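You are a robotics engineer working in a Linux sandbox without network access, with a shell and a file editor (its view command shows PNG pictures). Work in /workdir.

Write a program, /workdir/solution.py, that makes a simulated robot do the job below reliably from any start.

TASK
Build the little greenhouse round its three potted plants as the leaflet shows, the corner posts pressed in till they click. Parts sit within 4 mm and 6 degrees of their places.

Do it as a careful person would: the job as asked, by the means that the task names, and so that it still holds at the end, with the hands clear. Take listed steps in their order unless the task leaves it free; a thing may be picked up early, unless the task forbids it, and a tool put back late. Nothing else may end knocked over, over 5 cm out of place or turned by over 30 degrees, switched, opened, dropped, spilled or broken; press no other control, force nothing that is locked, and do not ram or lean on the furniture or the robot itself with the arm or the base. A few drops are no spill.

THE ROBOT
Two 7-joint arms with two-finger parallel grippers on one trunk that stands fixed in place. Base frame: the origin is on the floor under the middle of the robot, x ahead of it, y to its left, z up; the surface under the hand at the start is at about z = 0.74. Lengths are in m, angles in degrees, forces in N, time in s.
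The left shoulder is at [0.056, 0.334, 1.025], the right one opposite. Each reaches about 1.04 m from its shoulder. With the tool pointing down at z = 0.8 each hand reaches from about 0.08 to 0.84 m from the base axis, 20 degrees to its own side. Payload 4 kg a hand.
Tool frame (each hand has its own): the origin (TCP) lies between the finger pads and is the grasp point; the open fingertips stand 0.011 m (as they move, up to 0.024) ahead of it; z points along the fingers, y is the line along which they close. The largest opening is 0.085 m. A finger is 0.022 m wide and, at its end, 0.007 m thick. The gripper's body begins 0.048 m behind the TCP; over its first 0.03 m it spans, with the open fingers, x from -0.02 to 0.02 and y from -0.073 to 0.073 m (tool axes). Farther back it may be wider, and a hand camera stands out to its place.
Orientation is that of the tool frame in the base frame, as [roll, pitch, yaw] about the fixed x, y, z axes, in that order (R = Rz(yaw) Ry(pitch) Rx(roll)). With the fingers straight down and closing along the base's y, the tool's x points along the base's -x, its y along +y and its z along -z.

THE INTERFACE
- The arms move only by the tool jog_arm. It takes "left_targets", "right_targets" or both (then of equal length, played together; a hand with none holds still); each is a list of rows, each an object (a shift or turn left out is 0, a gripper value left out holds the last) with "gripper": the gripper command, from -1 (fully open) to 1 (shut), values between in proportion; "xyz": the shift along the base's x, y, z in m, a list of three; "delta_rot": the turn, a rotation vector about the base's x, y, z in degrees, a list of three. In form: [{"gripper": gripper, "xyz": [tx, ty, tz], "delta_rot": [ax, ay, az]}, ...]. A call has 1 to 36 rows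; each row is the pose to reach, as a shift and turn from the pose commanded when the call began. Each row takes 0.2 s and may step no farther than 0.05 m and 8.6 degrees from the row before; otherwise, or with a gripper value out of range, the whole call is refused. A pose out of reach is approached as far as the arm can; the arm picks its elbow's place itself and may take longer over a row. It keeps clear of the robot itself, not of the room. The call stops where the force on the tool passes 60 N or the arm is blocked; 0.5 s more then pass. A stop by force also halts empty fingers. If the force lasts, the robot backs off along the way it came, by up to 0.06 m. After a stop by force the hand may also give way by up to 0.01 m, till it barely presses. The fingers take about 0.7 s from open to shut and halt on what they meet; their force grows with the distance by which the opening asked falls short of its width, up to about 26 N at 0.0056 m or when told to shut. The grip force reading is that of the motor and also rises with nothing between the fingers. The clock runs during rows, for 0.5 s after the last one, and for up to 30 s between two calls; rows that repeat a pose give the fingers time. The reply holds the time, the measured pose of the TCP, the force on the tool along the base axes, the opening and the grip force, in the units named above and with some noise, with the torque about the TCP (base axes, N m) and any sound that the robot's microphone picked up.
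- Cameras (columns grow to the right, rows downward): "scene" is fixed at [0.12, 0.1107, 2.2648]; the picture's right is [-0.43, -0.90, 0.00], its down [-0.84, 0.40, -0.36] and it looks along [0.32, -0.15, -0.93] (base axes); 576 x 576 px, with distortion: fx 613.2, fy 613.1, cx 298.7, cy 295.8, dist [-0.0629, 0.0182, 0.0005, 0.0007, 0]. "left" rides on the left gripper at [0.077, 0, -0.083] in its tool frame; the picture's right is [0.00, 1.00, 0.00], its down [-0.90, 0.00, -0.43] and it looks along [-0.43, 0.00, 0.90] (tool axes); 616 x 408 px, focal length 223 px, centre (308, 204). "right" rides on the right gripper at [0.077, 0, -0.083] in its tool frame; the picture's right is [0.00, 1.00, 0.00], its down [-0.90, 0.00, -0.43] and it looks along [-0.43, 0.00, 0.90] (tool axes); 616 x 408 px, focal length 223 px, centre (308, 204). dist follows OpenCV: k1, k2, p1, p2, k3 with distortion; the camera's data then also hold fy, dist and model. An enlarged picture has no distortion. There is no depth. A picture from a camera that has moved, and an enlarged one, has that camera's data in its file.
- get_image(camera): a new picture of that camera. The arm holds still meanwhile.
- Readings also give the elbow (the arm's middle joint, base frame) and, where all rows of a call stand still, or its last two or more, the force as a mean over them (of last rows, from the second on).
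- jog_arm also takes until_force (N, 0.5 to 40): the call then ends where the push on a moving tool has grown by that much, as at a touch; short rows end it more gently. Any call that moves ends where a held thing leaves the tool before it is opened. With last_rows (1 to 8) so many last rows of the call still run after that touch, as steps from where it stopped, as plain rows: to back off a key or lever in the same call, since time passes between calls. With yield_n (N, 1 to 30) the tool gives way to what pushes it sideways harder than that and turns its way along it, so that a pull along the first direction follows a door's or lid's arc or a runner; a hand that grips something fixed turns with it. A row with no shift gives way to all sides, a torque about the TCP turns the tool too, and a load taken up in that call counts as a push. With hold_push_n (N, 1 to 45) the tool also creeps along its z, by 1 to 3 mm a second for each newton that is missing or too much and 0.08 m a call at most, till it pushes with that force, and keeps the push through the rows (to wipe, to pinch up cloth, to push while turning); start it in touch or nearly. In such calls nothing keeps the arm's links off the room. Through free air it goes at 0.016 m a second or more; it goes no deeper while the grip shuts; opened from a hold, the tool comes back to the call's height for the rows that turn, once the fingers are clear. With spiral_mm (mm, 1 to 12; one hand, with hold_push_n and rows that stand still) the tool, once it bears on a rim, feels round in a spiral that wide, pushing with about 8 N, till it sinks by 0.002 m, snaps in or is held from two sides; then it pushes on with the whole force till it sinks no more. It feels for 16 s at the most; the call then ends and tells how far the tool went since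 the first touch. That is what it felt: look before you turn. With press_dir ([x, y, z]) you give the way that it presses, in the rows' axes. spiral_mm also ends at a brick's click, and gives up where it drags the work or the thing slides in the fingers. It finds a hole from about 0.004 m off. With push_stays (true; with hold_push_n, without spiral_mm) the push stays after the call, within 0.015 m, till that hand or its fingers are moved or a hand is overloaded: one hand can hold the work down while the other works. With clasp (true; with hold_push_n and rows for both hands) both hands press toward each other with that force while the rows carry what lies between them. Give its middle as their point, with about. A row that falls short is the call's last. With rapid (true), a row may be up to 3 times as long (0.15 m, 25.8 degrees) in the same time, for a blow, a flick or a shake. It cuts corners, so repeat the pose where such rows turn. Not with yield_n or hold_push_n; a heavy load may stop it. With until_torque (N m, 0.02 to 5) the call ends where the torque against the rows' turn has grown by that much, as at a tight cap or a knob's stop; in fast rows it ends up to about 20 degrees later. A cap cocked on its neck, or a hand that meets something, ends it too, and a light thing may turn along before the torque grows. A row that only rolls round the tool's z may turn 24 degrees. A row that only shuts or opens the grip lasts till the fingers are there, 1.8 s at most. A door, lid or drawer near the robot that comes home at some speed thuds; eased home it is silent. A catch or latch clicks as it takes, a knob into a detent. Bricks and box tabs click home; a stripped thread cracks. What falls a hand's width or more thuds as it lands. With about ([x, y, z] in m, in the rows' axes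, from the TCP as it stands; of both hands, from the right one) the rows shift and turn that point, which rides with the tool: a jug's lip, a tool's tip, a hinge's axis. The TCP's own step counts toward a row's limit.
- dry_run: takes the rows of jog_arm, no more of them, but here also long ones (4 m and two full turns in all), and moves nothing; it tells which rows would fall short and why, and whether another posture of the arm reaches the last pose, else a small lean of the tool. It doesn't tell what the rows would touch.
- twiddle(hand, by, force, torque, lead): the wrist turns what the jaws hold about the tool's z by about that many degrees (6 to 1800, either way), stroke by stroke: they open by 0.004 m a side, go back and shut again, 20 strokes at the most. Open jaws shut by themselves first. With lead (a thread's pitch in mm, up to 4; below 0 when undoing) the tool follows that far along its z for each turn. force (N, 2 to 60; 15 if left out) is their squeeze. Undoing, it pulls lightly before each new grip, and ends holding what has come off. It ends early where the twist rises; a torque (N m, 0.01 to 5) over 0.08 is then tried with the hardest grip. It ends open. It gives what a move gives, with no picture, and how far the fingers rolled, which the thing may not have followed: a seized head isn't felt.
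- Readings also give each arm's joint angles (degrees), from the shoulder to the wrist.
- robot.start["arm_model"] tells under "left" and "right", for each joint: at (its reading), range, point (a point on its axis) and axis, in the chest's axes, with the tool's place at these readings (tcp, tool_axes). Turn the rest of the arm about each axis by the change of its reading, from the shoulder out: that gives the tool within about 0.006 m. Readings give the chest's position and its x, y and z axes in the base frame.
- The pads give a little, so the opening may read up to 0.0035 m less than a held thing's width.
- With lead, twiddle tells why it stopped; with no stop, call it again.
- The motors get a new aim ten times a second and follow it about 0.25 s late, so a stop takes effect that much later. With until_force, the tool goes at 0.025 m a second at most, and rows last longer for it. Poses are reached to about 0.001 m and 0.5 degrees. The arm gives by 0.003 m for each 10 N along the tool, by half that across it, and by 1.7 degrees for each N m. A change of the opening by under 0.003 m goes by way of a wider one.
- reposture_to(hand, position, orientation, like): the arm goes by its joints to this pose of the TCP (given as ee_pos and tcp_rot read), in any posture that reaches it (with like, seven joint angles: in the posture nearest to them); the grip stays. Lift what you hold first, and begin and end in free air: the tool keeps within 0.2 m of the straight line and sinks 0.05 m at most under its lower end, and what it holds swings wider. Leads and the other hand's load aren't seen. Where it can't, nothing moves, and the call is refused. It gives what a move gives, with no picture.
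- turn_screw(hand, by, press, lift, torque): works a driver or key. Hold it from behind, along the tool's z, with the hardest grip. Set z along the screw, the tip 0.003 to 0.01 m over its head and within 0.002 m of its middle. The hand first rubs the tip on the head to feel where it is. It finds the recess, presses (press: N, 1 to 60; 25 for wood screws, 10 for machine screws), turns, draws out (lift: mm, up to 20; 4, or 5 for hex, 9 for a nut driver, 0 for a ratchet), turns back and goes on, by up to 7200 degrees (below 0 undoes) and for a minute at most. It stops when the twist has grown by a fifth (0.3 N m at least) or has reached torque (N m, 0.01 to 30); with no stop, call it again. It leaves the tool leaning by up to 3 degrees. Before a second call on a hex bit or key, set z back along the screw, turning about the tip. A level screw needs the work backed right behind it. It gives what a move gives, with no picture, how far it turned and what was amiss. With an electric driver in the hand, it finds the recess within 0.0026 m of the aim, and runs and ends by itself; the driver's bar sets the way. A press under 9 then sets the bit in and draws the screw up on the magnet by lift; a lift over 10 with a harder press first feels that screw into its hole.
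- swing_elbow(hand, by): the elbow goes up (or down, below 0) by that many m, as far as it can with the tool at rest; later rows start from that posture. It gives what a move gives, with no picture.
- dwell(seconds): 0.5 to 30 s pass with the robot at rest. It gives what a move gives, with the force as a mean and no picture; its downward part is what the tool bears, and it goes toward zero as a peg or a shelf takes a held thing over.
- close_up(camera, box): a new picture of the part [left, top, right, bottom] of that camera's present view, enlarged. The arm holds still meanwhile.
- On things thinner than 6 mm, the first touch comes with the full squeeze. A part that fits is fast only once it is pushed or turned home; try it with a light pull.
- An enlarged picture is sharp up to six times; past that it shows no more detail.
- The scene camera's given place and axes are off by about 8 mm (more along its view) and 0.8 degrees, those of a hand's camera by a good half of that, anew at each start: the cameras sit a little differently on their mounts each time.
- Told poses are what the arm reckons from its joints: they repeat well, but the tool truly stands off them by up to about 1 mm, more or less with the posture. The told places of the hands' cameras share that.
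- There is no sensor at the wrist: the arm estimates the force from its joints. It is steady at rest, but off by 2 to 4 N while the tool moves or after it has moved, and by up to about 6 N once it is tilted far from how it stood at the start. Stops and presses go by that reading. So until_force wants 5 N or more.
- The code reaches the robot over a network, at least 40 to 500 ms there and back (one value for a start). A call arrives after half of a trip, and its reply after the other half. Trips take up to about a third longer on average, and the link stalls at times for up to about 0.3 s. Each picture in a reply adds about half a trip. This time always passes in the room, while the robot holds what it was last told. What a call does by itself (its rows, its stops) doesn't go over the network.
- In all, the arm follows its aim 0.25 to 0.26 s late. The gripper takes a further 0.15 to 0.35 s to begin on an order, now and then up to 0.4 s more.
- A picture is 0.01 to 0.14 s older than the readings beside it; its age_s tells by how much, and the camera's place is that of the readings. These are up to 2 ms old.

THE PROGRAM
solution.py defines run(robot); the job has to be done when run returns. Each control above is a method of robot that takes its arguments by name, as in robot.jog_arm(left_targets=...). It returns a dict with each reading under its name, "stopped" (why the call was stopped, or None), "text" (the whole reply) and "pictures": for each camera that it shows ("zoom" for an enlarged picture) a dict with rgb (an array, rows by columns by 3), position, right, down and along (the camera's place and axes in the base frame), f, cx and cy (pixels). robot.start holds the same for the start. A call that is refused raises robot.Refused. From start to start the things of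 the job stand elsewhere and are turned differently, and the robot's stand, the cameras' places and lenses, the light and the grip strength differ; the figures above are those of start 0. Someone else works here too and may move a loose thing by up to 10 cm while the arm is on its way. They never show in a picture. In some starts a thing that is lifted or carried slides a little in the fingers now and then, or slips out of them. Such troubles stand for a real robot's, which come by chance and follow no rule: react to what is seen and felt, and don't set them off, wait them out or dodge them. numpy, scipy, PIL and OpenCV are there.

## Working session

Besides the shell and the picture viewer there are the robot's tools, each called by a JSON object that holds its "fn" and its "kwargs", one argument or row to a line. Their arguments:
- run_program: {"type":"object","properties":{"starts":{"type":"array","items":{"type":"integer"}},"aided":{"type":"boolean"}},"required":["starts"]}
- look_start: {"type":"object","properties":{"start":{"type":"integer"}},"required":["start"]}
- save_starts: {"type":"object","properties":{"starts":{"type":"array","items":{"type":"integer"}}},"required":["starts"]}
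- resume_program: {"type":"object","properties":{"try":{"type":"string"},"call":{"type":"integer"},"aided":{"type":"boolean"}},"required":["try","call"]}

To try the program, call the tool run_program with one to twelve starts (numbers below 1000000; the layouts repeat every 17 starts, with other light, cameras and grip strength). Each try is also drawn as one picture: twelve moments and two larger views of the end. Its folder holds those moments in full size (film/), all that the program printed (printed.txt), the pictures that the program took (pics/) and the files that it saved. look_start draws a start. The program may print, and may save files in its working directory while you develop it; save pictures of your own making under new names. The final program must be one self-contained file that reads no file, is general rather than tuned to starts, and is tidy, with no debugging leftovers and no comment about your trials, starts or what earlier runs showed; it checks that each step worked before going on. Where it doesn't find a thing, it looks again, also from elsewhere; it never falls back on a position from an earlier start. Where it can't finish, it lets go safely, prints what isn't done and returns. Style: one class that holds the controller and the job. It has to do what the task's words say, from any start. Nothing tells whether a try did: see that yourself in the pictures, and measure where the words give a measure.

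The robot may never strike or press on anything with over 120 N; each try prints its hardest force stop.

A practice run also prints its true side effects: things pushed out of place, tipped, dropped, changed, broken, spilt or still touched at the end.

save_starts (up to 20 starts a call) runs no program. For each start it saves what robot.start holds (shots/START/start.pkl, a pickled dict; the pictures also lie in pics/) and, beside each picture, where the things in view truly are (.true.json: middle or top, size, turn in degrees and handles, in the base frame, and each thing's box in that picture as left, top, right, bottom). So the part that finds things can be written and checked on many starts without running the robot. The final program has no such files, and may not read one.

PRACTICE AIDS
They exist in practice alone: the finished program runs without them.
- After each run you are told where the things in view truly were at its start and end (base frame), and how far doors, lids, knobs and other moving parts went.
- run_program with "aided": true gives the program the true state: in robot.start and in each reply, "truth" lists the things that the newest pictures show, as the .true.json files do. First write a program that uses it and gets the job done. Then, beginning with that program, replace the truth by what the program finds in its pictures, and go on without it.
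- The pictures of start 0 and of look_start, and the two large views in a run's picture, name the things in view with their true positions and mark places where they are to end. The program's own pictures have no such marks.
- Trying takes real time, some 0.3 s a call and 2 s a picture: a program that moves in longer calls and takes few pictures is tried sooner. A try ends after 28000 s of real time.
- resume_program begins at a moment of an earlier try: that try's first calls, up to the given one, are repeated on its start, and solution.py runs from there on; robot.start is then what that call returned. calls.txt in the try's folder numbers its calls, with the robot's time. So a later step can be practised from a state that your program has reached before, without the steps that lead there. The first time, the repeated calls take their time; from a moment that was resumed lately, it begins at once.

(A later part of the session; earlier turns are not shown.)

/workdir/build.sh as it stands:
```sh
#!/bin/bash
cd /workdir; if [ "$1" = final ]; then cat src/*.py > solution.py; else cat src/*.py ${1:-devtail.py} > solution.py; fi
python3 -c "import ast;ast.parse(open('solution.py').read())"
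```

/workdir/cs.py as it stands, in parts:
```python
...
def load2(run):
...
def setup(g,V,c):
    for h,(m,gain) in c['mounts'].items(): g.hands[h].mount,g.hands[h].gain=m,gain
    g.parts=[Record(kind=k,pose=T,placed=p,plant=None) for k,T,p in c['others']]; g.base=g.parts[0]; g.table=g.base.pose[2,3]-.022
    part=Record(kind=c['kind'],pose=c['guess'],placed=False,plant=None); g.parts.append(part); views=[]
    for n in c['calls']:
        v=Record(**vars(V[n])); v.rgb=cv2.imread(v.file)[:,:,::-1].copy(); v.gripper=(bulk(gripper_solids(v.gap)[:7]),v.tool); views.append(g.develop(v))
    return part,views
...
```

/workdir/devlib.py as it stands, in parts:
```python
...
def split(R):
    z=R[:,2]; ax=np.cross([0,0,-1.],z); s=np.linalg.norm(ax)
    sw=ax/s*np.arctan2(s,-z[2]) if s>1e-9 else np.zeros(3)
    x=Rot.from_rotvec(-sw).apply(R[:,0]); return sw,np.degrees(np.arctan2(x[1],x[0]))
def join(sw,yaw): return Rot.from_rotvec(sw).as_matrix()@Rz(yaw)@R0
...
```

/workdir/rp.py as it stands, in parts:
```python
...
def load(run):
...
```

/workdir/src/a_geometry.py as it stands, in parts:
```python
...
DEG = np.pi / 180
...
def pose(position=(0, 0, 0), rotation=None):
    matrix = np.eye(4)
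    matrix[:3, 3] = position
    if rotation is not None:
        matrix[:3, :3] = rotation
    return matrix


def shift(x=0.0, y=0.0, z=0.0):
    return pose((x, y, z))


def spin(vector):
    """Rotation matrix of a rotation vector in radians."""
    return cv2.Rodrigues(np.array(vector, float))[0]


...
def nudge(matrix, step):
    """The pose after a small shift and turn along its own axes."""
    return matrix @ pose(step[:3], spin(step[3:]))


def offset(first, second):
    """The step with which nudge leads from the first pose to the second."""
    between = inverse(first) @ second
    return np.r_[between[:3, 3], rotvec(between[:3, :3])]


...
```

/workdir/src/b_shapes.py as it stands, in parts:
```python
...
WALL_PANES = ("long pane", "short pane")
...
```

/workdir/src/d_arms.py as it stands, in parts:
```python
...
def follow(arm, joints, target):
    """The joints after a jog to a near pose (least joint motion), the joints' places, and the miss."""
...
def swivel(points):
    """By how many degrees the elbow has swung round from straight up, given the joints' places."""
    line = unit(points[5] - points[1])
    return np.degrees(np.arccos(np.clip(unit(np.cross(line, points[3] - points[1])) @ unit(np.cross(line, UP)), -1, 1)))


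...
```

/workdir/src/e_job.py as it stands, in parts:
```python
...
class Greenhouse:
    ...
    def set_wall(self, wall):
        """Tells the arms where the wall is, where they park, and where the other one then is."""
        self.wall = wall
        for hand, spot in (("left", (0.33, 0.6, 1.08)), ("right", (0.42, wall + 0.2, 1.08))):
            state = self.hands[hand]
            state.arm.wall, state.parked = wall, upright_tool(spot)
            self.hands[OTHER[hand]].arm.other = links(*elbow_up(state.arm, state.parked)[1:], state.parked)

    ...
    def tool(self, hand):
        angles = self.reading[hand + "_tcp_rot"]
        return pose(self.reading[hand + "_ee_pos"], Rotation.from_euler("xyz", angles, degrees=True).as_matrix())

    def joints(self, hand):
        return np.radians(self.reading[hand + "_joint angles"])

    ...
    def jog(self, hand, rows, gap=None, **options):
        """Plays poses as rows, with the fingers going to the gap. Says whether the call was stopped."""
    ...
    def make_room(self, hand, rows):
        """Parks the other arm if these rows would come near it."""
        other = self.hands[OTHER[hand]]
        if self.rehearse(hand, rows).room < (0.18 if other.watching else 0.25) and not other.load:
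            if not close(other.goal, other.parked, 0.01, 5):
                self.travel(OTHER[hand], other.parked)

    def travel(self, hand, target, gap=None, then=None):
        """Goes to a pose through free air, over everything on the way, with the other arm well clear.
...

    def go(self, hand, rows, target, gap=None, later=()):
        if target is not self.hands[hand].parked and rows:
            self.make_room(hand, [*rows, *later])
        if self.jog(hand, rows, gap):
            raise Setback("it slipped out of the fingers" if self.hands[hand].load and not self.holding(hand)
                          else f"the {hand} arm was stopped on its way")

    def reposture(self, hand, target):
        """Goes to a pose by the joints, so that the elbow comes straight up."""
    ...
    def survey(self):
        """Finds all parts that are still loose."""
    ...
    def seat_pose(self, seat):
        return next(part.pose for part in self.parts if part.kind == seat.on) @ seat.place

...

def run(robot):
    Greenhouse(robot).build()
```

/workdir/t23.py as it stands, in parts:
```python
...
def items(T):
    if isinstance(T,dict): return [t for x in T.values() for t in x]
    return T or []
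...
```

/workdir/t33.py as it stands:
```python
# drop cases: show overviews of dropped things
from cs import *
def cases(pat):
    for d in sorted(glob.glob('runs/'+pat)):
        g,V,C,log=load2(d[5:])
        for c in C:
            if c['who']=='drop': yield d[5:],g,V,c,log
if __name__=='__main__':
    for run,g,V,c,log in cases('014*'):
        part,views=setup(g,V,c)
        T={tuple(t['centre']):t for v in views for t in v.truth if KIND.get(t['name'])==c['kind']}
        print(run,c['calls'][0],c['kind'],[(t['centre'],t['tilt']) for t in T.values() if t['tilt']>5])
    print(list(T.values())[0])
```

```bash
cd /workdir; cat > t42.py <<'E'
from cs import *
run=sys.argv[1]; start,log=pickle.load(open(f'runs/{run}/log.pkl','rb'))[:2]; g=Greenhouse(Record(start=start))
n=int(sys.argv[2]); name,k,r=log[n-1]; g.reading=[x[2] for x in log[:n-1] if isinstance(x[2],dict) and 'left_ee_pos' in x[2] and x[0]!='close_up'][-1]
h='left' if 'left_targets' in k else 'right'
goal=g.tool(h); q=g.joints(h); arm=g.hands[h].arm; print(np.degrees(q).round())
for i,t in enumerate(k[h+'_targets']):
    row=pose(goal[:3,3]+t['xyz'],spin(np.radians(t['delta_rot']))@goal[:3,:3])
    q,p,miss=follow(arm,q,row); print(i+1,np.degrees(q).round(),p[3].round(3),round(swivel(p)),round(miss*1000,1),row[:3,3].round(3),p[5].round(2))
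print(r[h+'_joint angles'],r[h+'_elbow'],r['time_s']-g.reading['time_s']); print([l for l in r['text'].split('\n') if not l.startswith(('left_','right_','chest'))])
E
python3 t42.py 017_start211 490; python3 t42.py 016_start205 276 | tail -16
```

```text
[  43.   13.    2.  119.   58.   39. -100.]
1 [ 42.  11.   1. 117.  55.  41. -96.] [ 0.124 -0.279  1.437] 0 0.0 [ 0.498 -0.162  1.005] [ 0.31 -0.11  1.24]
2 [ 42.  11.   1. 117.  55.  41. -96.] [ 0.124 -0.279  1.437] 0 0.0 [ 0.498 -0.162  1.005] [ 0.31 -0.11  1.24]
3 [ 39.  10.   1. 118.  52.  37. -87.] [ 0.119 -0.29   1.439] 0 0.0 [ 0.5   -0.169  1.005] [ 0.31 -0.13  1.25]
4 [ 35.   8.   0. 119.  48.  33. -77.] [ 0.113 -0.299  1.441] 0 0.0 [ 0.502 -0.176  1.005] [ 0.32 -0.15  1.25]
5 [ 31.   7.  -0. 119.  42.  29. -66.] [ 0.109 -0.307  1.442] 0 0.0 [ 0.505 -0.183  1.005] [ 0.32 -0.17  1.26]
6 [ 26.   6.  -1. 119.  35.  26. -53.] [ 0.105 -0.314  1.443] 0 0.0 [ 0.507 -0.19   1.005] [ 0.33 -0.19  1.26]
7 [ 20.   6.  -3. 120.  25.  23. -37.] [ 0.102 -0.32   1.443] 1 0.0 [ 0.51  -0.197  1.005] [ 0.34 -0.21  1.26]
8 [ 13.   6.  -5. 119.  14.  22. -20.] [ 0.102 -0.326  1.443] 1 0.0 [ 0.512 -0.204  1.005] [ 0.34 -0.23  1.26]
9 [  6.   6.  -9. 119.   1.  21.  -1.] [ 0.103 -0.331  1.443] 1 0.0 [ 0.514 -0.21   1.005] [ 0.35 -0.26  1.26]
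10 [ -2.   6. -13. 119. -10.  22.  16.] [ 0.105 -0.337  1.443] 2 0.0 [ 0.517 -0.217  1.005] [ 0.36 -0.28  1.26]
11 [ -9.   7. -16. 118. -20.  24.  32.] [ 0.109 -0.343  1.442] 3 0.0 [ 0.519 -0.224  1.005] [ 0.36 -0.3   1.26]
12 [-15.   8. -19. 117. -28.  26.  46.] [ 0.115 -0.35   1.442] 3 0.0 [ 0.521 -0.231  1.005] [ 0.37 -0.32  1.26]
13 [-20.  10. -21. 116. -34.  29.  57.] [ 0.121 -0.358  1.44 ] 4 0.0 [ 0.524 -0.238  1.005] [ 0.38 -0.34  1.26]
14 [-24.  11. -22. 115. -38.  32.  67.] [ 0.129 -0.367  1.438] 5 0.0 [ 0.526 -0.245  1.005] [ 0.39 -0.36  1.26]
15 [-28.  13. -23. 114. -41.  36.  76.] [ 0.137 -0.378  1.436] 6 0.0 [ 0.529 -0.252  1.005] [ 0.39 -0.38  1.25]
16 [-31.  15. -24. 113. -43.  39.  83.] [ 0.146 -0.389  1.433] 7 0.0 [ 0.531 -0.259  1.005] [ 0.4  -0.4   1.25]
17 [-34.  17. -25. 111. -44.  42.  90.] [ 0.154 -0.402  1.429] 8 0.0 [ 0.533 -0.266  1.005] [ 0.41 -0.42  1.24]
18 [-37.  19. -25. 110. -45.  45.  96.] [ 0.163 -0.415  1.424] 10 0.0 [ 0.536 -0.273  1.005] [ 0.42 -0.44  1.24]
19 [-39.  21. -26. 108. -45.  48. 101.] [ 0.172 -0.43   1.418] 11 0.0 [ 0.538 -0.28   1.005] [ 0.42 -0.46  1.23]
20 [-41.  24. -27. 106. -45.  51. 106.] [ 0.18  -0.445  1.411] 12 0.0 [ 0.541 -0.287  1.005] [ 0.43 -0.48  1.22]
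21 [-41.  24. -27. 106. -45.  51. 106.] [ 0.18  -0.445  1.411] 12 0.0 [ 0.541 -0.287  1.005] [ 0.43 -0.48  1.22]
22 [-42.  26. -27. 109. -46.  47. 110.] [ 0.194 -0.457  1.403] 13 0.0 [ 0.541 -0.287  0.978] [ 0.43 -0.48  1.2 ]
[-64.1, 39.9, -67.0, 108.1, -6.9, 34.1, 74.9] [0.1671, -0.5729, 1.352] 7.400000000000091
['time_s: 945.2', "right joints allow a turn about the tool's z of: [290.0, -170.0]", 'the right upper arm leant on something, up to 85 N', 'hardest press of base, trunk or arm so far: 81 N', 'stops so far: 1', 'stopped in row 22 (right hand): the arm was blocked (upper arm on something outside); the commanded pose is now the measured one']
1 [-3. 19.  2. 85. -2. 59.  5.] [0.2   0.343 1.422] 0 0.0 [0.596 0.36  1.049] [0.5  0.36 1.34]
2 [ 1. 16.  1. 91. -1. 53.  1.] [0.18  0.334 1.428] 0 0.0 [0.585 0.329 1.043] [0.48 0.33 1.33]
3 [ 5. 14.  1. 96.  2. 47. -5.] [0.162 0.327 1.433] 0 0.0 [0.573 0.299 1.037] [0.46 0.3  1.32]
4 [ 10.  12.   1. 101.   5.  42. -12.] [0.148 0.32  1.436] 0 0.0 [0.562 0.269 1.031] [0.43 0.27 1.31]
5 [ 15.  11.   1. 105.  10.  38. -21.] [0.137 0.315 1.438] 0 0.0 [0.551 0.238 1.025] [0.41 0.24 1.3 ]
6 [ 22.  10.   2. 109.  17.  34. -32.] [0.129 0.308 1.439] 0 0.0 [0.539 0.208 1.019] [0.39 0.21 1.29]
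7 [ 29.  10.   3. 112.  26.  31. -46.] [0.125 0.3   1.439] 0 0.0 [0.528 0.177 1.013] [0.36 0.18 1.27]
8 [ 37.  10.   4. 114.  36.  30. -60.] [0.123 0.29  1.439] 1 0.0 [0.517 0.147 1.007] [0.34 0.15 1.26]
9 [ 45.  11.   6. 116.  46.  30. -75.] [0.124 0.275 1.437] 1 0.0 [0.505 0.116 1.001] [0.32 0.12 1.25]
10 [ 52.  13.   7. 117.  55.  32. -88.] [0.125 0.256 1.434] 2 0.0 [0.494 0.086 0.995] [0.3  0.09 1.23]
11 [  58.   16.    8.  117.   61.   34. -100.] [0.126 0.234 1.429] 2 0.0 [0.483 0.056 0.989] [0.27 0.06 1.22]
12 [  64.   19.    8.  116.   66.   38. -109.] [0.126 0.209 1.422] 2 0.0 [0.471 0.025 0.982] [0.25 0.02 1.2 ]
13 [  69.   22.    8.  114.   69.   41. -116.] [0.124 0.182 1.414] 3 0.0 [ 0.46  -0.005  0.976] [ 0.23 -0.01  1.19]
14 [  73.   26.    8.  112.   71.   45. -121.] [0.12  0.154 1.402] 3 0.0 [ 0.448 -0.036  0.97 ] [ 0.21 -0.04  1.17]
[97.7, 30.7, 42.8, 112.9, 53.7, 29.4, -108.3] [0.0379, 0.113, 1.3849] 3.800000000000068
['time_s: 581.2', "left joints allow a turn about the tool's z of: [300.0, -70.0]"]
```

```bash
cd /workdir; cat > t43.py <<'E'
from cs import *
def one(d):
    start,log=pickle.load(open(d+'/log.pkl','rb'))[:2]; g=Greenhouse(Record(start=start)); out=[]
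    for n,(name,k,r) in enumerate(log):
        if not isinstance(r,dict) or 'left_ee_pos' not in r: continue
        if name=='jog_arm':
            h='left' if 'left_targets' in k else 'right'; T=k[h+'_targets']
            if len(T)>=4 and 'xyz' in T[0] and (not r['stopped'] or 'blocked' in r['stopped']):
                goal=g.tool(h); q=g.joints(h); arm=g.hands[h].arm; Q=[q]; P=[]; rows=[]
                for t in T:
                    row=pose(goal[:3,3]+t['xyz'],spin(np.radians(t['delta_rot']))@goal[:3,:3]); q,p,miss=follow(arm,q,row); Q.append(q); P.append(p); rows.append(row)
                out.append(dict(run=d[5:],n=n+1,h=h,Q=np.degrees(Q),P=np.array(P),rows=np.array(rows),q=np.array(r[h+'_joint angles']),err=np.linalg.norm(p[3]-r[h+'_elbow'])*1000,stop=bool(r['stopped']),dt=r['time_s']-g.reading['time_s']))
        g.reading=r
    return out
if __name__=='__main__':
    from multiprocessing import Pool
    R=[x for o in Pool(2).map(one,sorted(glob.glob('runs/01[567]_*'))) for x in o]; pickle.dump(R,open('v/t43.pkl','wb'))
E
python3 t43.py; cat > t44.py <<'E'
import pickle,numpy as np
R=pickle.load(open('v/t43.pkl','rb')); E=np.array([r['err'] for r in R])
F={'step':[np.abs(np.diff(r['Q'],axis=0)).max() for r in R],'step1':[np.abs(np.diff(r['Q'],axis=0))[:,0].max() for r in R],'step5':[np.abs(np.diff(r['Q'],axis=0))[:,4].max() for r in R],'step7':[np.abs(np.diff(r['Q'],axis=0))[:,6].max() for r in R],
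'q2':[np.abs(r['Q'][:,1]).min() for r in R],'q6':[np.abs(r['Q'][:,5]).min() for r in R],'q4':[r['Q'][:,3].max() for r in R],'wr':[np.hypot(*r['P'][:,5,:2].T).min()*100 for r in R]}
for k,v in F.items():
    v=np.array(v); ed=np.percentile(v,[0,1,3,10,25,50,75,90,95,97,99,100])
    print(k,' '.join(f"{a:.0f}-{b:.0f}:{(E[(v>=a)&(v<=b)]>40).mean()*100:.0f}%" for a,b in zip(ed,ed[1:])))
print((E>40).sum(),len(E))
E
python3 t44.py
```

```text
step 0-0:0% 0-1:0% 1-1:0% 1-2:0% 2-6:0% 6-8:0% 8-11:0% 11-13:7% 13-15:26% 15-20:41% 20-37:35%
step1 0-0:0% 0-0:0% 0-0:0% 0-0:0% 0-2:0% 2-4:0% 4-6:2% 6-7:11% 7-9:24% 9-13:23% 13-36:17%
step5 0-0:0% 0-0:0% 0-0:0% 0-0:0% 0-1:0% 1-3:1% 3-6:1% 6-8:3% 8-10:28% 10-14:41% 14-30:41%
step7 0-0:0% 0-0:0% 0-0:0% 0-0:0% 0-5:0% 5-7:0% 7-10:0% 10-12:6% 12-14:19% 14-18:47% 18-37:43%
q2 0-0:2% 0-0:2% 0-2:0% 2-8:4% 8-26:5% 26-42:0% 42-50:0% 50-55:0% 55-57:0% 57-62:0% 62-109:15%
q6 0-4:2% 4-11:3% 11-26:15% 26-40:5% 40-50:0% 50-60:0% 60-67:0% 67-71:0% 71-74:0% 74-80:3% 80-108:9%
q4 2-45:6% 45-51:0% 51-63:0% 63-78:0% 78-94:0% 94-112:0% 112-120:6% 120-123:6% 123-126:4% 126-130:13% 130-143:50%
wr 14-20:52% 20-27:27% 27-35:9% 35-44:3% 44-53:0% 53-61:0% 61-70:0% 70-74:0% 74-77:0% 77-81:0% 81-90:7%
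100 4502
```

```bash
cd /workdir; cat > t48.py <<'E'
from cs import *
R=pickle.load(open('v/t43.pkl','rb'))
R=[r for r in R if np.abs(np.diff(r['Q'],axis=0)).max()>11 and not r['stop'] and r['Q'][:,3].max()<126 and r['Q'][:,3].min()>20]
print(len(R))
for r in sorted(R,key=lambda r:-np.abs(np.diff(r['Q'],axis=0)).max())[:70:2]:
    D=np.abs(np.diff(r['Q'],axis=0)).max(0)
    print(r['run'][4:],r['n'],r['h'][0],'step',D.round().astype(int),'q6 %.0f q2 %.0f q4 %.0f wr %.0f err %.0f'%(r['Q'][:,5].min(),np.abs(r['Q'][:,1]).min(),r['Q'][:,3].max(),np.hypot(*r['P'][:,5,:2].T).min()*100,r['err']),'dq',(r['q']-r['Q'][-1]).round().astype(int),'late %.1f'%(r['dt']-.2*len(r['rows'])))
E
python3 t48.py
```

```text
446
start205 819 l step [36  7 34  4 11  4 11] q6 42 q2 7 q4 122 wr 49 err 15 dq [-2 -2 -4  0  3  1 -2] late 1.7
start214 16 l step [30  6 27  4  8  4 11] q6 45 q2 8 q4 121 wr 52 err 23 dq [-3 -3 -6  0  4  2 -4] late 1.2
start215 391 l step [19  2 29  3  8  3 14] q6 40 q2 4 q4 119 wr 41 err 68 dq [ -1  -9 -10   0  17  -1 -17] late 0.9
start129 11 l step [18  3 25  4  7  2 14] q6 41 q2 6 q4 123 wr 33 err 4 dq [-4  0 -3  0 -1  0  1] late 1.4
start208 377 l step [12 16 16  8 25  7 21] q6 42 q2 3 q4 123 wr 49 err 14 dq [-2 -2 -5 -1  4 -1 -3] late 1.6
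start200 422 l step [24  6 25  5  7  5  8] q6 46 q2 10 q4 121 wr 50 err 17 dq [-2 -2 -5  0  3  2 -3] late 1.9
start216 101 l step [16  3 24  3  7  2 13] q6 38 q2 3 q4 120 wr 40 err 62 dq [ -1  -8  -9   0  16  -1 -15] late 0.8
start212 436 l step [23  5 23  4  6  3  9] q6 44 q2 10 q4 120 wr 52 err 32 dq [-4 -4 -8  0  6  3 -6] late 1.2
start205 758 l step [ 3  8 15  3 17  6 22] q6 39 q2 3 q4 120 wr 40 err 10 dq [ 3  1  4  0 -2  1  2] late 1.5
start207 672 l step [22  5 19  4  6  4  8] q6 48 q2 12 q4 120 wr 52 err 19 dq [-2 -2 -5  0  4  2 -4] late 1.6
start212 473 r step [15 12 11  4 15  6 21] q6 54 q2 4 q4 115 wr 45 err 7 dq [ 0 -1 -1  0  1  0 -1] late 1.1
start205 707 l step [21  5 19  4  6  4  8] q6 44 q2 11 q4 122 wr 52 err 19 dq [-3 -2 -6  0  4  1 -4] late 1.9
start216 11 l step [ 4  7 12  3 15  4 21] q6 41 q2 2 q4 123 wr 33 err 4 dq [3 0 3 0 1 0 0] late 1.2
start201 737 l step [11  5 13  3 16  7 20] q6 15 q2 17 q4 116 wr 40 err 38 dq [  7   3  12   0 -14  -7  12] late 0.7
start201 791 l step [11  6 13  3 16  7 20] q6 15 q2 17 q4 116 wr 40 err 42 dq [  8   4  12   0 -18  -7  15] late 0.7
start202 355 r step [12 12 13  8 18  5 20] q6 53 q2 2 q4 114 wr 46 err 23 dq [-4 -3 -8  0  5 -3 -4] late 1.4
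start212 483 l step [ 3  7 12  3 14  6 20] q6 40 q2 3 q4 118 wr 41 err 11 dq [ 7  1  8  0 -2  1  2] late 1.3
start115 414 l step [14 11 11  6 11  6 19] q6 32 q2 1 q4 119 wr 36 err 14 dq [-2 -2 -4  0  2 -1 -2] late 1.4
start211 181 r step [ 8  4  8  2 16  6 19] q6 18 q2 4 q4 119 wr 36 err 34 dq [ 12   2  16   1 -10  -6   9] late 1.7
start211 564 r step [ 7  3  3  2 12  4 18] q6 22 q2 5 q4 120 wr 33 err 119 dq [-31   9 -45  -1  25 -15 -21] late 2.0
start106 11 l step [11 11  8  5 15  5 18] q6 45 q2 0 q4 121 wr 34 err 24 dq [-6  3 -1  0 -7 -1  7] late 2.2
start201 685 l step [10  5 11  3 14  6 18] q6 16 q2 16 q4 116 wr 40 err 42 dq [  8   4  13   0 -18  -7  16] late 0.6
start205 445 l step [ 6  3  4  5 16  8 18] q6 23 q2 9 q4 119 wr 35 err 1 dq [ 0  0  0  0  1  0 -1] late 1.0
start213 725 l step [ 7  3  3  3 12  4 18] q6 22 q2 6 q4 120 wr 28 err 66 dq [-14   4 -23  -1  13  -9  -9] late 1.2
start207 879 r step [ 9  3  5  6 13  8 17] q6 35 q2 16 q4 123 wr 50 err 75 dq [-18   7 -26  -1  14 -13 -12] late 1.0
start214 213 l step [ 3  6 11  3 12  5 17] q6 40 q2 1 q4 119 wr 40 err 1 dq [2 0 2 0 0 0 0] late 1.1
start202 221 l step [ 7 12 10  8 17  6 14] q6 43 q2 2 q4 120 wr 49 err 18 dq [-3 -2 -6  0  4 -2 -4] late 1.4
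start200 344 l step [10  3 17  3  5  2 12] q6 40 q2 3 q4 121 wr 40 err 51 dq [  3  -7  -4   0  13   0 -13] late 1.7
start203 524 l step [ 8  4  8  3 13  7 17] q6 25 q2 17 q4 114 wr 37 err 50 dq [ 11   4  17   0 -15  -8  13] late 0.6
start208 452 l step [ 7  2  4  5 12  6 17] q6 27 q2 11 q4 120 wr 39 err 23 dq [12  1 15  0 -6 -3  6] late 0.9
start101 16 l step [17  5 14  5  4  5  5] q6 50 q2 18 q4 121 wr 52 err 22 dq [-2 -3 -5  0  4  2 -4] late 0.8
start104 11 l step [ 5  5 10  3 11  4 17] q6 41 q2 2 q4 123 wr 33 err 9 dq [ 8  0  7  0  2  0 -2] late 1.1
start103 11 l step [ 5  5 10  3 11  3 16] q6 41 q2 2 q4 123 wr 33 err 6 dq [ 6  0  5  0  1  0 -2] late 1.6
start208 505 l step [ 8  2  4  4 14  6 16] q6 28 q2 12 q4 120 wr 39 err 15 dq [ 9  0 11  0 -5 -2  5] late 0.7
start202 436 l step [11  6 12  5 10  7 16] q6 13 q2 17 q4 114 wr 41 err 32 dq [  5   3   9   0 -18  -5  16] late 1.3
```

```bash
cd /workdir; cat > t49.py <<'E'
from cs import *
R=pickle.load(open('v/t43.pkl','rb')); M=np.diag([1,-1,1,1.]); out=[]
for run,n in (('017_start211',490),('016_start207',151),('016_start205',276),('017_start211',564),('016_start207',879),('017_start215',391),('015_start129',482),('016_start201',285)):
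    r=[r for r in R if r['run']==run and r['n']==n][0]
    rows=[M@x@M if r['h']=='right' else x for x in r['rows']]; rows=[shift(z=.06)@x for x in rows]
    out.append((run,n,np.array(rows).round(5).tolist()))
open('exptail.py','w').write('CASES='+repr(out)+'''
def run(robot):
    g=Greenhouse(robot); g.set_wall(-.6); g.travel('right',g.hands['right'].parked)
    for run,n,rows in CASES:
        rows=[pose(np.array(r)[:3,3],Rotation.from_matrix(np.array(r)[:3,:3]).as_matrix()) for r in rows]
        for k in (1,2,3):
            try: g.reposture('left',rows[0])
            except Setback as e: print(e); break
            R=[nudge(a,offset(a,b)*t/k) for a,b in zip(rows,rows[1:]) for t in range(1,k+1)]
            q=g.joints('left'); Q=[q]
            for r in R: q,p,m=follow(g.hands['left'].arm,q,r); Q.append(q)
            s=g.jog('left',R)
            print(run,n,k,s,'step',np.degrees(np.abs(np.diff(Q,axis=0)).max(0)).round().astype(int),'dq',np.degrees(g.joints('left')-q).round().astype(int),round(np.linalg.norm(p[3]-g.reading['left_elbow'])*1000))
''')
E
python3 t49.py; ./build.sh exptail.py
```

```text
(no output)
```

{"fn": "run_program", "kwargs": {
  "starts": [14],
  "aided": true
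}}

```text
start 14: the program ran to its end; ended at 361 s after 58 calls; force stops 0; side effects: none; picture: runs/018_start14/film.png
truly, at the start (base frame, m): potted ruby houseleek middle [0.465, -0.379, 0.773], turned -62.0 degrees; potted white ghost plant middle [0.449, 0.205, 0.774], turned 138.0 degrees; potted golden sedum middle [0.483, 0.074, 0.774], turned -26.0 degrees; long wall pane middle [0.629, 0.43, 0.795], turned -90.0 degrees; long wall pane middle [0.679, 0.43, 0.795], turned -90.0 degrees; short wall pane middle [0.579, 0.5, 0.795], turned -90.0 degrees; short wall pane middle [0.579, 0.36, 0.795], turned -90.0 degrees; roof frame middle [0.758, -0.207, 0.771], turned -161.0 degrees; roof pane middle [0.515, 0.43, 0.766], turned -90.0 degrees; roof pane middle [0.516, -0.076, 0.764], turned 171.0 degrees; ridge cap middle [0.452, 0.43, 0.765], turned -90.0 degrees; corner post middle [0.733, 0.52, 0.809], turned -90.0 degrees; corner post middle [0.733, 0.46, 0.809], turned -90.0 degrees; corner post middle [0.733, 0.4, 0.809], turned -90.0 degrees; corner post middle [0.733, 0.34, 0.809], turned -90.0 degrees; greenhouse roof board middle [0.607, -0.143, 0.748], turned -91.0 degrees
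truly, at the end (base frame, m): potted ruby houseleek middle [0.465, -0.379, 0.773], turned -62.0 degrees; potted white ghost plant middle [0.449, 0.205, 0.774], turned 138.0 degrees; potted golden sedum middle [0.483, 0.074, 0.774], turned -26.0 degrees; long wall pane middle [0.629, 0.43, 0.795], turned -90.0 degrees; long wall pane middle [0.679, 0.43, 0.795], turned -90.0 degrees; short wall pane middle [0.579, 0.5, 0.795], turned -90.0 degrees; short wall pane middle [0.579, 0.36, 0.795], turned -90.0 degrees; roof frame middle [0.758, -0.207, 0.771], turned -161.0 degrees; roof pane middle [0.515, 0.43, 0.766], turned -90.0 degrees; roof pane middle [0.516, -0.076, 0.764], turned 171.0 degrees; ridge cap middle [0.452, 0.43, 0.765], turned -90.0 degrees; corner post middle [0.733, 0.52, 0.809], turned -90.0 degrees; corner post middle [0.733, 0.46, 0.809], turned -90.0 degrees; corner post middle [0.733, 0.4, 0.809], turned -90.0 degrees; corner post middle [0.733, 0.34, 0.809], turned -90.0 degrees; slate base middle [0.625, 0.135, 0.756], turned -90.0 degrees
017_start211 490 1 False step [ 3  2  2  3  9  4 15] dq [-22   0 -28  -1   7  -7  -6] 51
017_start211 490 2 False step [2 1 1 2 5 2 7] dq [-2  0 -2  0  1 -1 -1] 3
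017_start211 490 3 False step [1 1 1 1 3 1 5] dq [-1  0 -1  0  0  0  0] 3
016_start207 151 1 False step [ 6  4  8  1  6  4 13] dq [ 3 -5 -2  0 10  2 -9] 36
016_start207 151 2 False step [3 2 4 1 3 2 6] dq [-1  2  1  0 -5 -1  4] 15
016_start207 151 3 False step [2 1 3 1 2 1 4] dq [-2  3  1  0 -6 -2  6] 23
016_start205 276 1 False step [ 6  4  1  6  9  6 13] dq [16  0 21  0 -6 -6  4] 41
016_start205 276 2 False step [3 2 1 3 4 3 6] dq [0 0 0 0 0 0 0] 1
016_start205 276 3 False step [2 1 0 2 3 2 4] dq [0 0 0 0 0 0 1] 1
017_start211 564 1 False step [ 3  2  1  3  9  4 14] dq [-24   1 -32  -1   9  -8  -7] 58
017_start211 564 2 False step [2 1 1 2 5 2 7] dq [ 4  0  5  0 -1  2  1] 9
017_start211 564 3 False step [1 1 1 1 3 1 5] dq [-3  0 -4  0  1 -1  0] 8
016_start207 879 1 False step [ 6  3  1  6 12  7 15] dq [-15   1 -18   0   3  -4  -2] 25
016_start207 879 2 False step [3 2 1 3 6 3 7] dq [ 0  0  0  0  1  0 -1] 1
016_start207 879 3 False step [2 1 0 2 4 2 5] dq [ 0  0  0  0  0  0 -1] 1
017_start215 391 1 False step [ 3  3  7  3  5  2 10] dq [ 3  0  3  0  1  0 -1] 1
017_start215 391 2 False step [2 2 3 1 3 1 6] dq [-2  0 -1  0  0  0  0] 1
017_start215 391 3 False step [1 1 2 1 2 1 4] dq [-1  0 -1  0 -1  0  1] 1
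015_start129 482 1 True step [22 14 28  7 14 12 10] dq [-11  61  66  -1 -73  54  92] 431
015_start129 482 2 False step [15  9 19  4 10  8  5] dq [-13  64  68   0 -75  57  93] 454
015_start129 482 3 False step [11  7 15  3  7  5  3] dq [-13  64  67   0 -74  57  92] 450
016_start201 285 1 False step [ 6  3  1  5  8  5 13] dq [-29   8 -43  -1  20 -14 -17] 107
016_start201 285 2 False step [3 2 1 2 4 3 7] dq [1 0 1 0 0 1 0] 4
016_start201 285 3 False step [2 1 0 2 3 2 4] dq [ 4 -1  6  0 -2  2  1] 14
```

```bash
cd /workdir; grep -n "SETBACK\|heard: thud\|survey frame\|TILTED\|wall pane:" runs/017_start208/dev.txt | cut -c1-250 | head -12; python3 - <<'E'
import pickle
start,log=pickle.load(open('/workdir/runs/017_start208/log.pkl','rb'))[:2]
last=None
for i,(n,k,r) in enumerate(log):
    if isinstance(r,dict) and r.get('truth'):
        T=[(t['centre'],t['tilt']) for t in r['truth'] if t['name']=='long wall pane']
        if T and T!=last: print(i+1,r.get('time_s'),T)
        last=T or last
E
```

```text
4:#65 t=100 survey frame[ 671 -366  750] post[732 370 764] post[731 310 765] post[733 190 763] pot[ 441 -281  748] pot[473 -96 741] pot[473  -1 740] roof pane[514 279 757] roof pane[ 559 -305  756] cap[451 278 763] long pane[628 280 748] long pane[67
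5:TILTED [] FOUND []
79:#216 t=340 right wall pane: left cost 3.0 lean 22 yaw -90>0 from [579.6 210.2 746.5] 
92:#245 t=390 left wall pane: left cost 1.6 lean 12 yaw -90>0 from [578.3 349.1 748.2] 
105:#273 t=434 far wall pane: left cost 1.6 lean 22 yaw -90>-90 from [628.3 279.8 748.1] 
110:#284 t=452 SETBACK it slipped out of the fingers
111:#325 t=501 survey frame[ 671 -366  750] roof pane[ 559 -306  756] roof pane[514 278 757] cap[451 278 764] long pane[679 279 748] long pane[679 268 787]
112:TILTED [('long wall ', [0.634, 0.268, 0.776], 76)] FOUND [('long pane', [0.634, 0.267, 0.776], 104)]
114:#334 t=536 far wall pane: left cost 1.6 lean 22 yaw 90>-90 from [678.7 279.2 748.2] 
127:#365 t=589 SETBACK no hand can take it to its place
128:#405 t=635 survey frame[ 672 -366  750] roof pane[514 279 757] roof pane[ 559 -306  757] cap[450 278 763] long pane[678 268 790]
129:TILTED [('long wall ', [0.633, 0.269, 0.777], 69)] FOUND [('long pane', [0.633, 0.268, 0.776], 107)]
1 5.6 [([0.629, 0.28, 0.795], 1), ([0.679, 0.28, 0.795], 1)]
283 449.9 [([0.629, 0.28, 0.825], 1), ([0.679, 0.28, 0.795], 1)]
284 452.0 [([0.634, 0.268, 0.776], 76), ([0.682, 0.28, 0.795], 3)]
345 553.2 [([0.634, 0.269, 0.777], 72), ([0.682, 0.28, 0.825], 3)]
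346 560.7 [([0.633, 0.269, 0.777], 69), ([0.675, 0.022, 0.976], 7)]
347 562.7 [([0.633, 0.269, 0.777], 69), ([0.681, -0.017, 0.934], 5)]
348 567.3 [([0.633, 0.269, 0.777], 69), ([0.68, -0.017, 0.934], 5)]
353 570.4 [([0.633, 0.269, 0.777], 69), ([0.68, -0.014, 0.92], 0)]
354 571.2 [([0.633, 0.269, 0.777], 69), ([0.68, -0.015, 0.92], 0)]
358 573.5 [([0.633, 0.269, 0.777], 69), ([0.68, -0.015, 0.92], 1)]
359 581.3 [([0.633, 0.269, 0.777], 69), ([0.68, -0.014, 0.831], 1)]
360 584.3 [([0.633, 0.269, 0.777], 69), ([0.681, -0.014, 0.809], 0)]
361 585.5 [([0.633, 0.269, 0.777], 69), ([0.681, -0.014, 0.808], 0)]
362 587.3 [([0.633, 0.269, 0.777], 69), ([0.68, -0.014, 0.808], 0)]
```

```bash
cd /workdir; python3 - <<'E'
p='src/e_job.py'; s=open(p).read()
def rep(a,b):
    global s
    assert s.count(a)==1,(s.count(a),a); s=s.replace(a,b)
rep('''    def go(self, hand, rows, target, gap=None, later=()):
        if target is not self.hands[hand].parked and rows:
            self.make_room(hand, [*rows, *later])
        if self.jog(hand, rows, gap):
''','''    def paced(self, hand, rows):
        """These rows with more between them where a joint would have to hurry: the elbow would swing out."""
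        state, joints, slower = self.hands[hand], self.joints(hand), []
        for last, row in zip([state.goal, *rows], rows):
            before, joints = joints, follow(state.arm, joints, row)[0]
            count = 1 + int(np.abs(joints - before).max() / (10 * DEG))
            slower += [nudge(last, offset(last, row) * k / count) for k in range(1, count)] + [row]
        return slower

    def go(self, hand, rows, target, gap=None, later=()):
        if target is not self.hands[hand].parked and rows:
            self.make_room(hand, [*rows, *later])
        if self.jog(hand, self.paced(hand, rows), gap):
''')
open(p,'w').write(s)
E
cat > t50.py <<'E'
# cache the world after each pane drop
from t33 import *
def one(a):
    run,c0=a; g,V,C,log=load2(run); c=[c for c in C if c['who']=='drop' and c['calls'][0]==c0][0]
    part,views=setup(g,V,c); g.parts.pop(); kind=c['kind']; g.set_wall(g.base.pose[1,3]-.625)
    T={tuple(np.round(t['centre'],2)):t for v in views for t in v.truth if KIND.get(t['name'])==kind and t['tilt']>10 and t['centre'][2]>.7}
    if not T: return None
    for p in g.parts:
        if p.placed and p.kind!='base':
            s=min([s for s in g.seats if s.kind==p.kind],key=lambda s:np.linalg.norm((g.seat_pose(s)-p.pose)[:3,3])); s.part=p
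    seat=[s for s in g.seats if s.kind==kind and not s.part][0]
    g.fall=Record(kind=kind,spot=np.r_[list(T.values())[-1]['centre'][:2],g.table],site=g.seat_pose(seat))
    g.overviews=lambda: views[:12]; g.look_round=lambda *a: views[12:]; g.name_plants=lambda v: 0; g.survey()
    return run,c0,kind,[(p.kind,p.pose,p.placed) for p in g.parts],list(T.values())
if __name__=='__main__':
    from multiprocessing import Pool
    A=[]; seen=set()
    for pat in ('014*','017*'):
      for a in cases(pat):
        key=(a[0],tuple(a[3]['fall'].spot) if 'fall' in a[3] else a[3]['calls'][0])
        if key not in seen and a[3]['kind'] in WALL_PANES: A.append((a[0],a[3]['calls'][0]))
        seen.add(key)
    A.append([(a[0],a[3]['calls'][0]) for a in cases('017_start208')][-1])
    pickle.dump([r for r in Pool(2).map(one,A) if r],open('v/panes.pkl','wb'))
E
time python3 t50.py
```

```text
real	4m52.871s
user	8m34.904s
sys	0m13.527s
```

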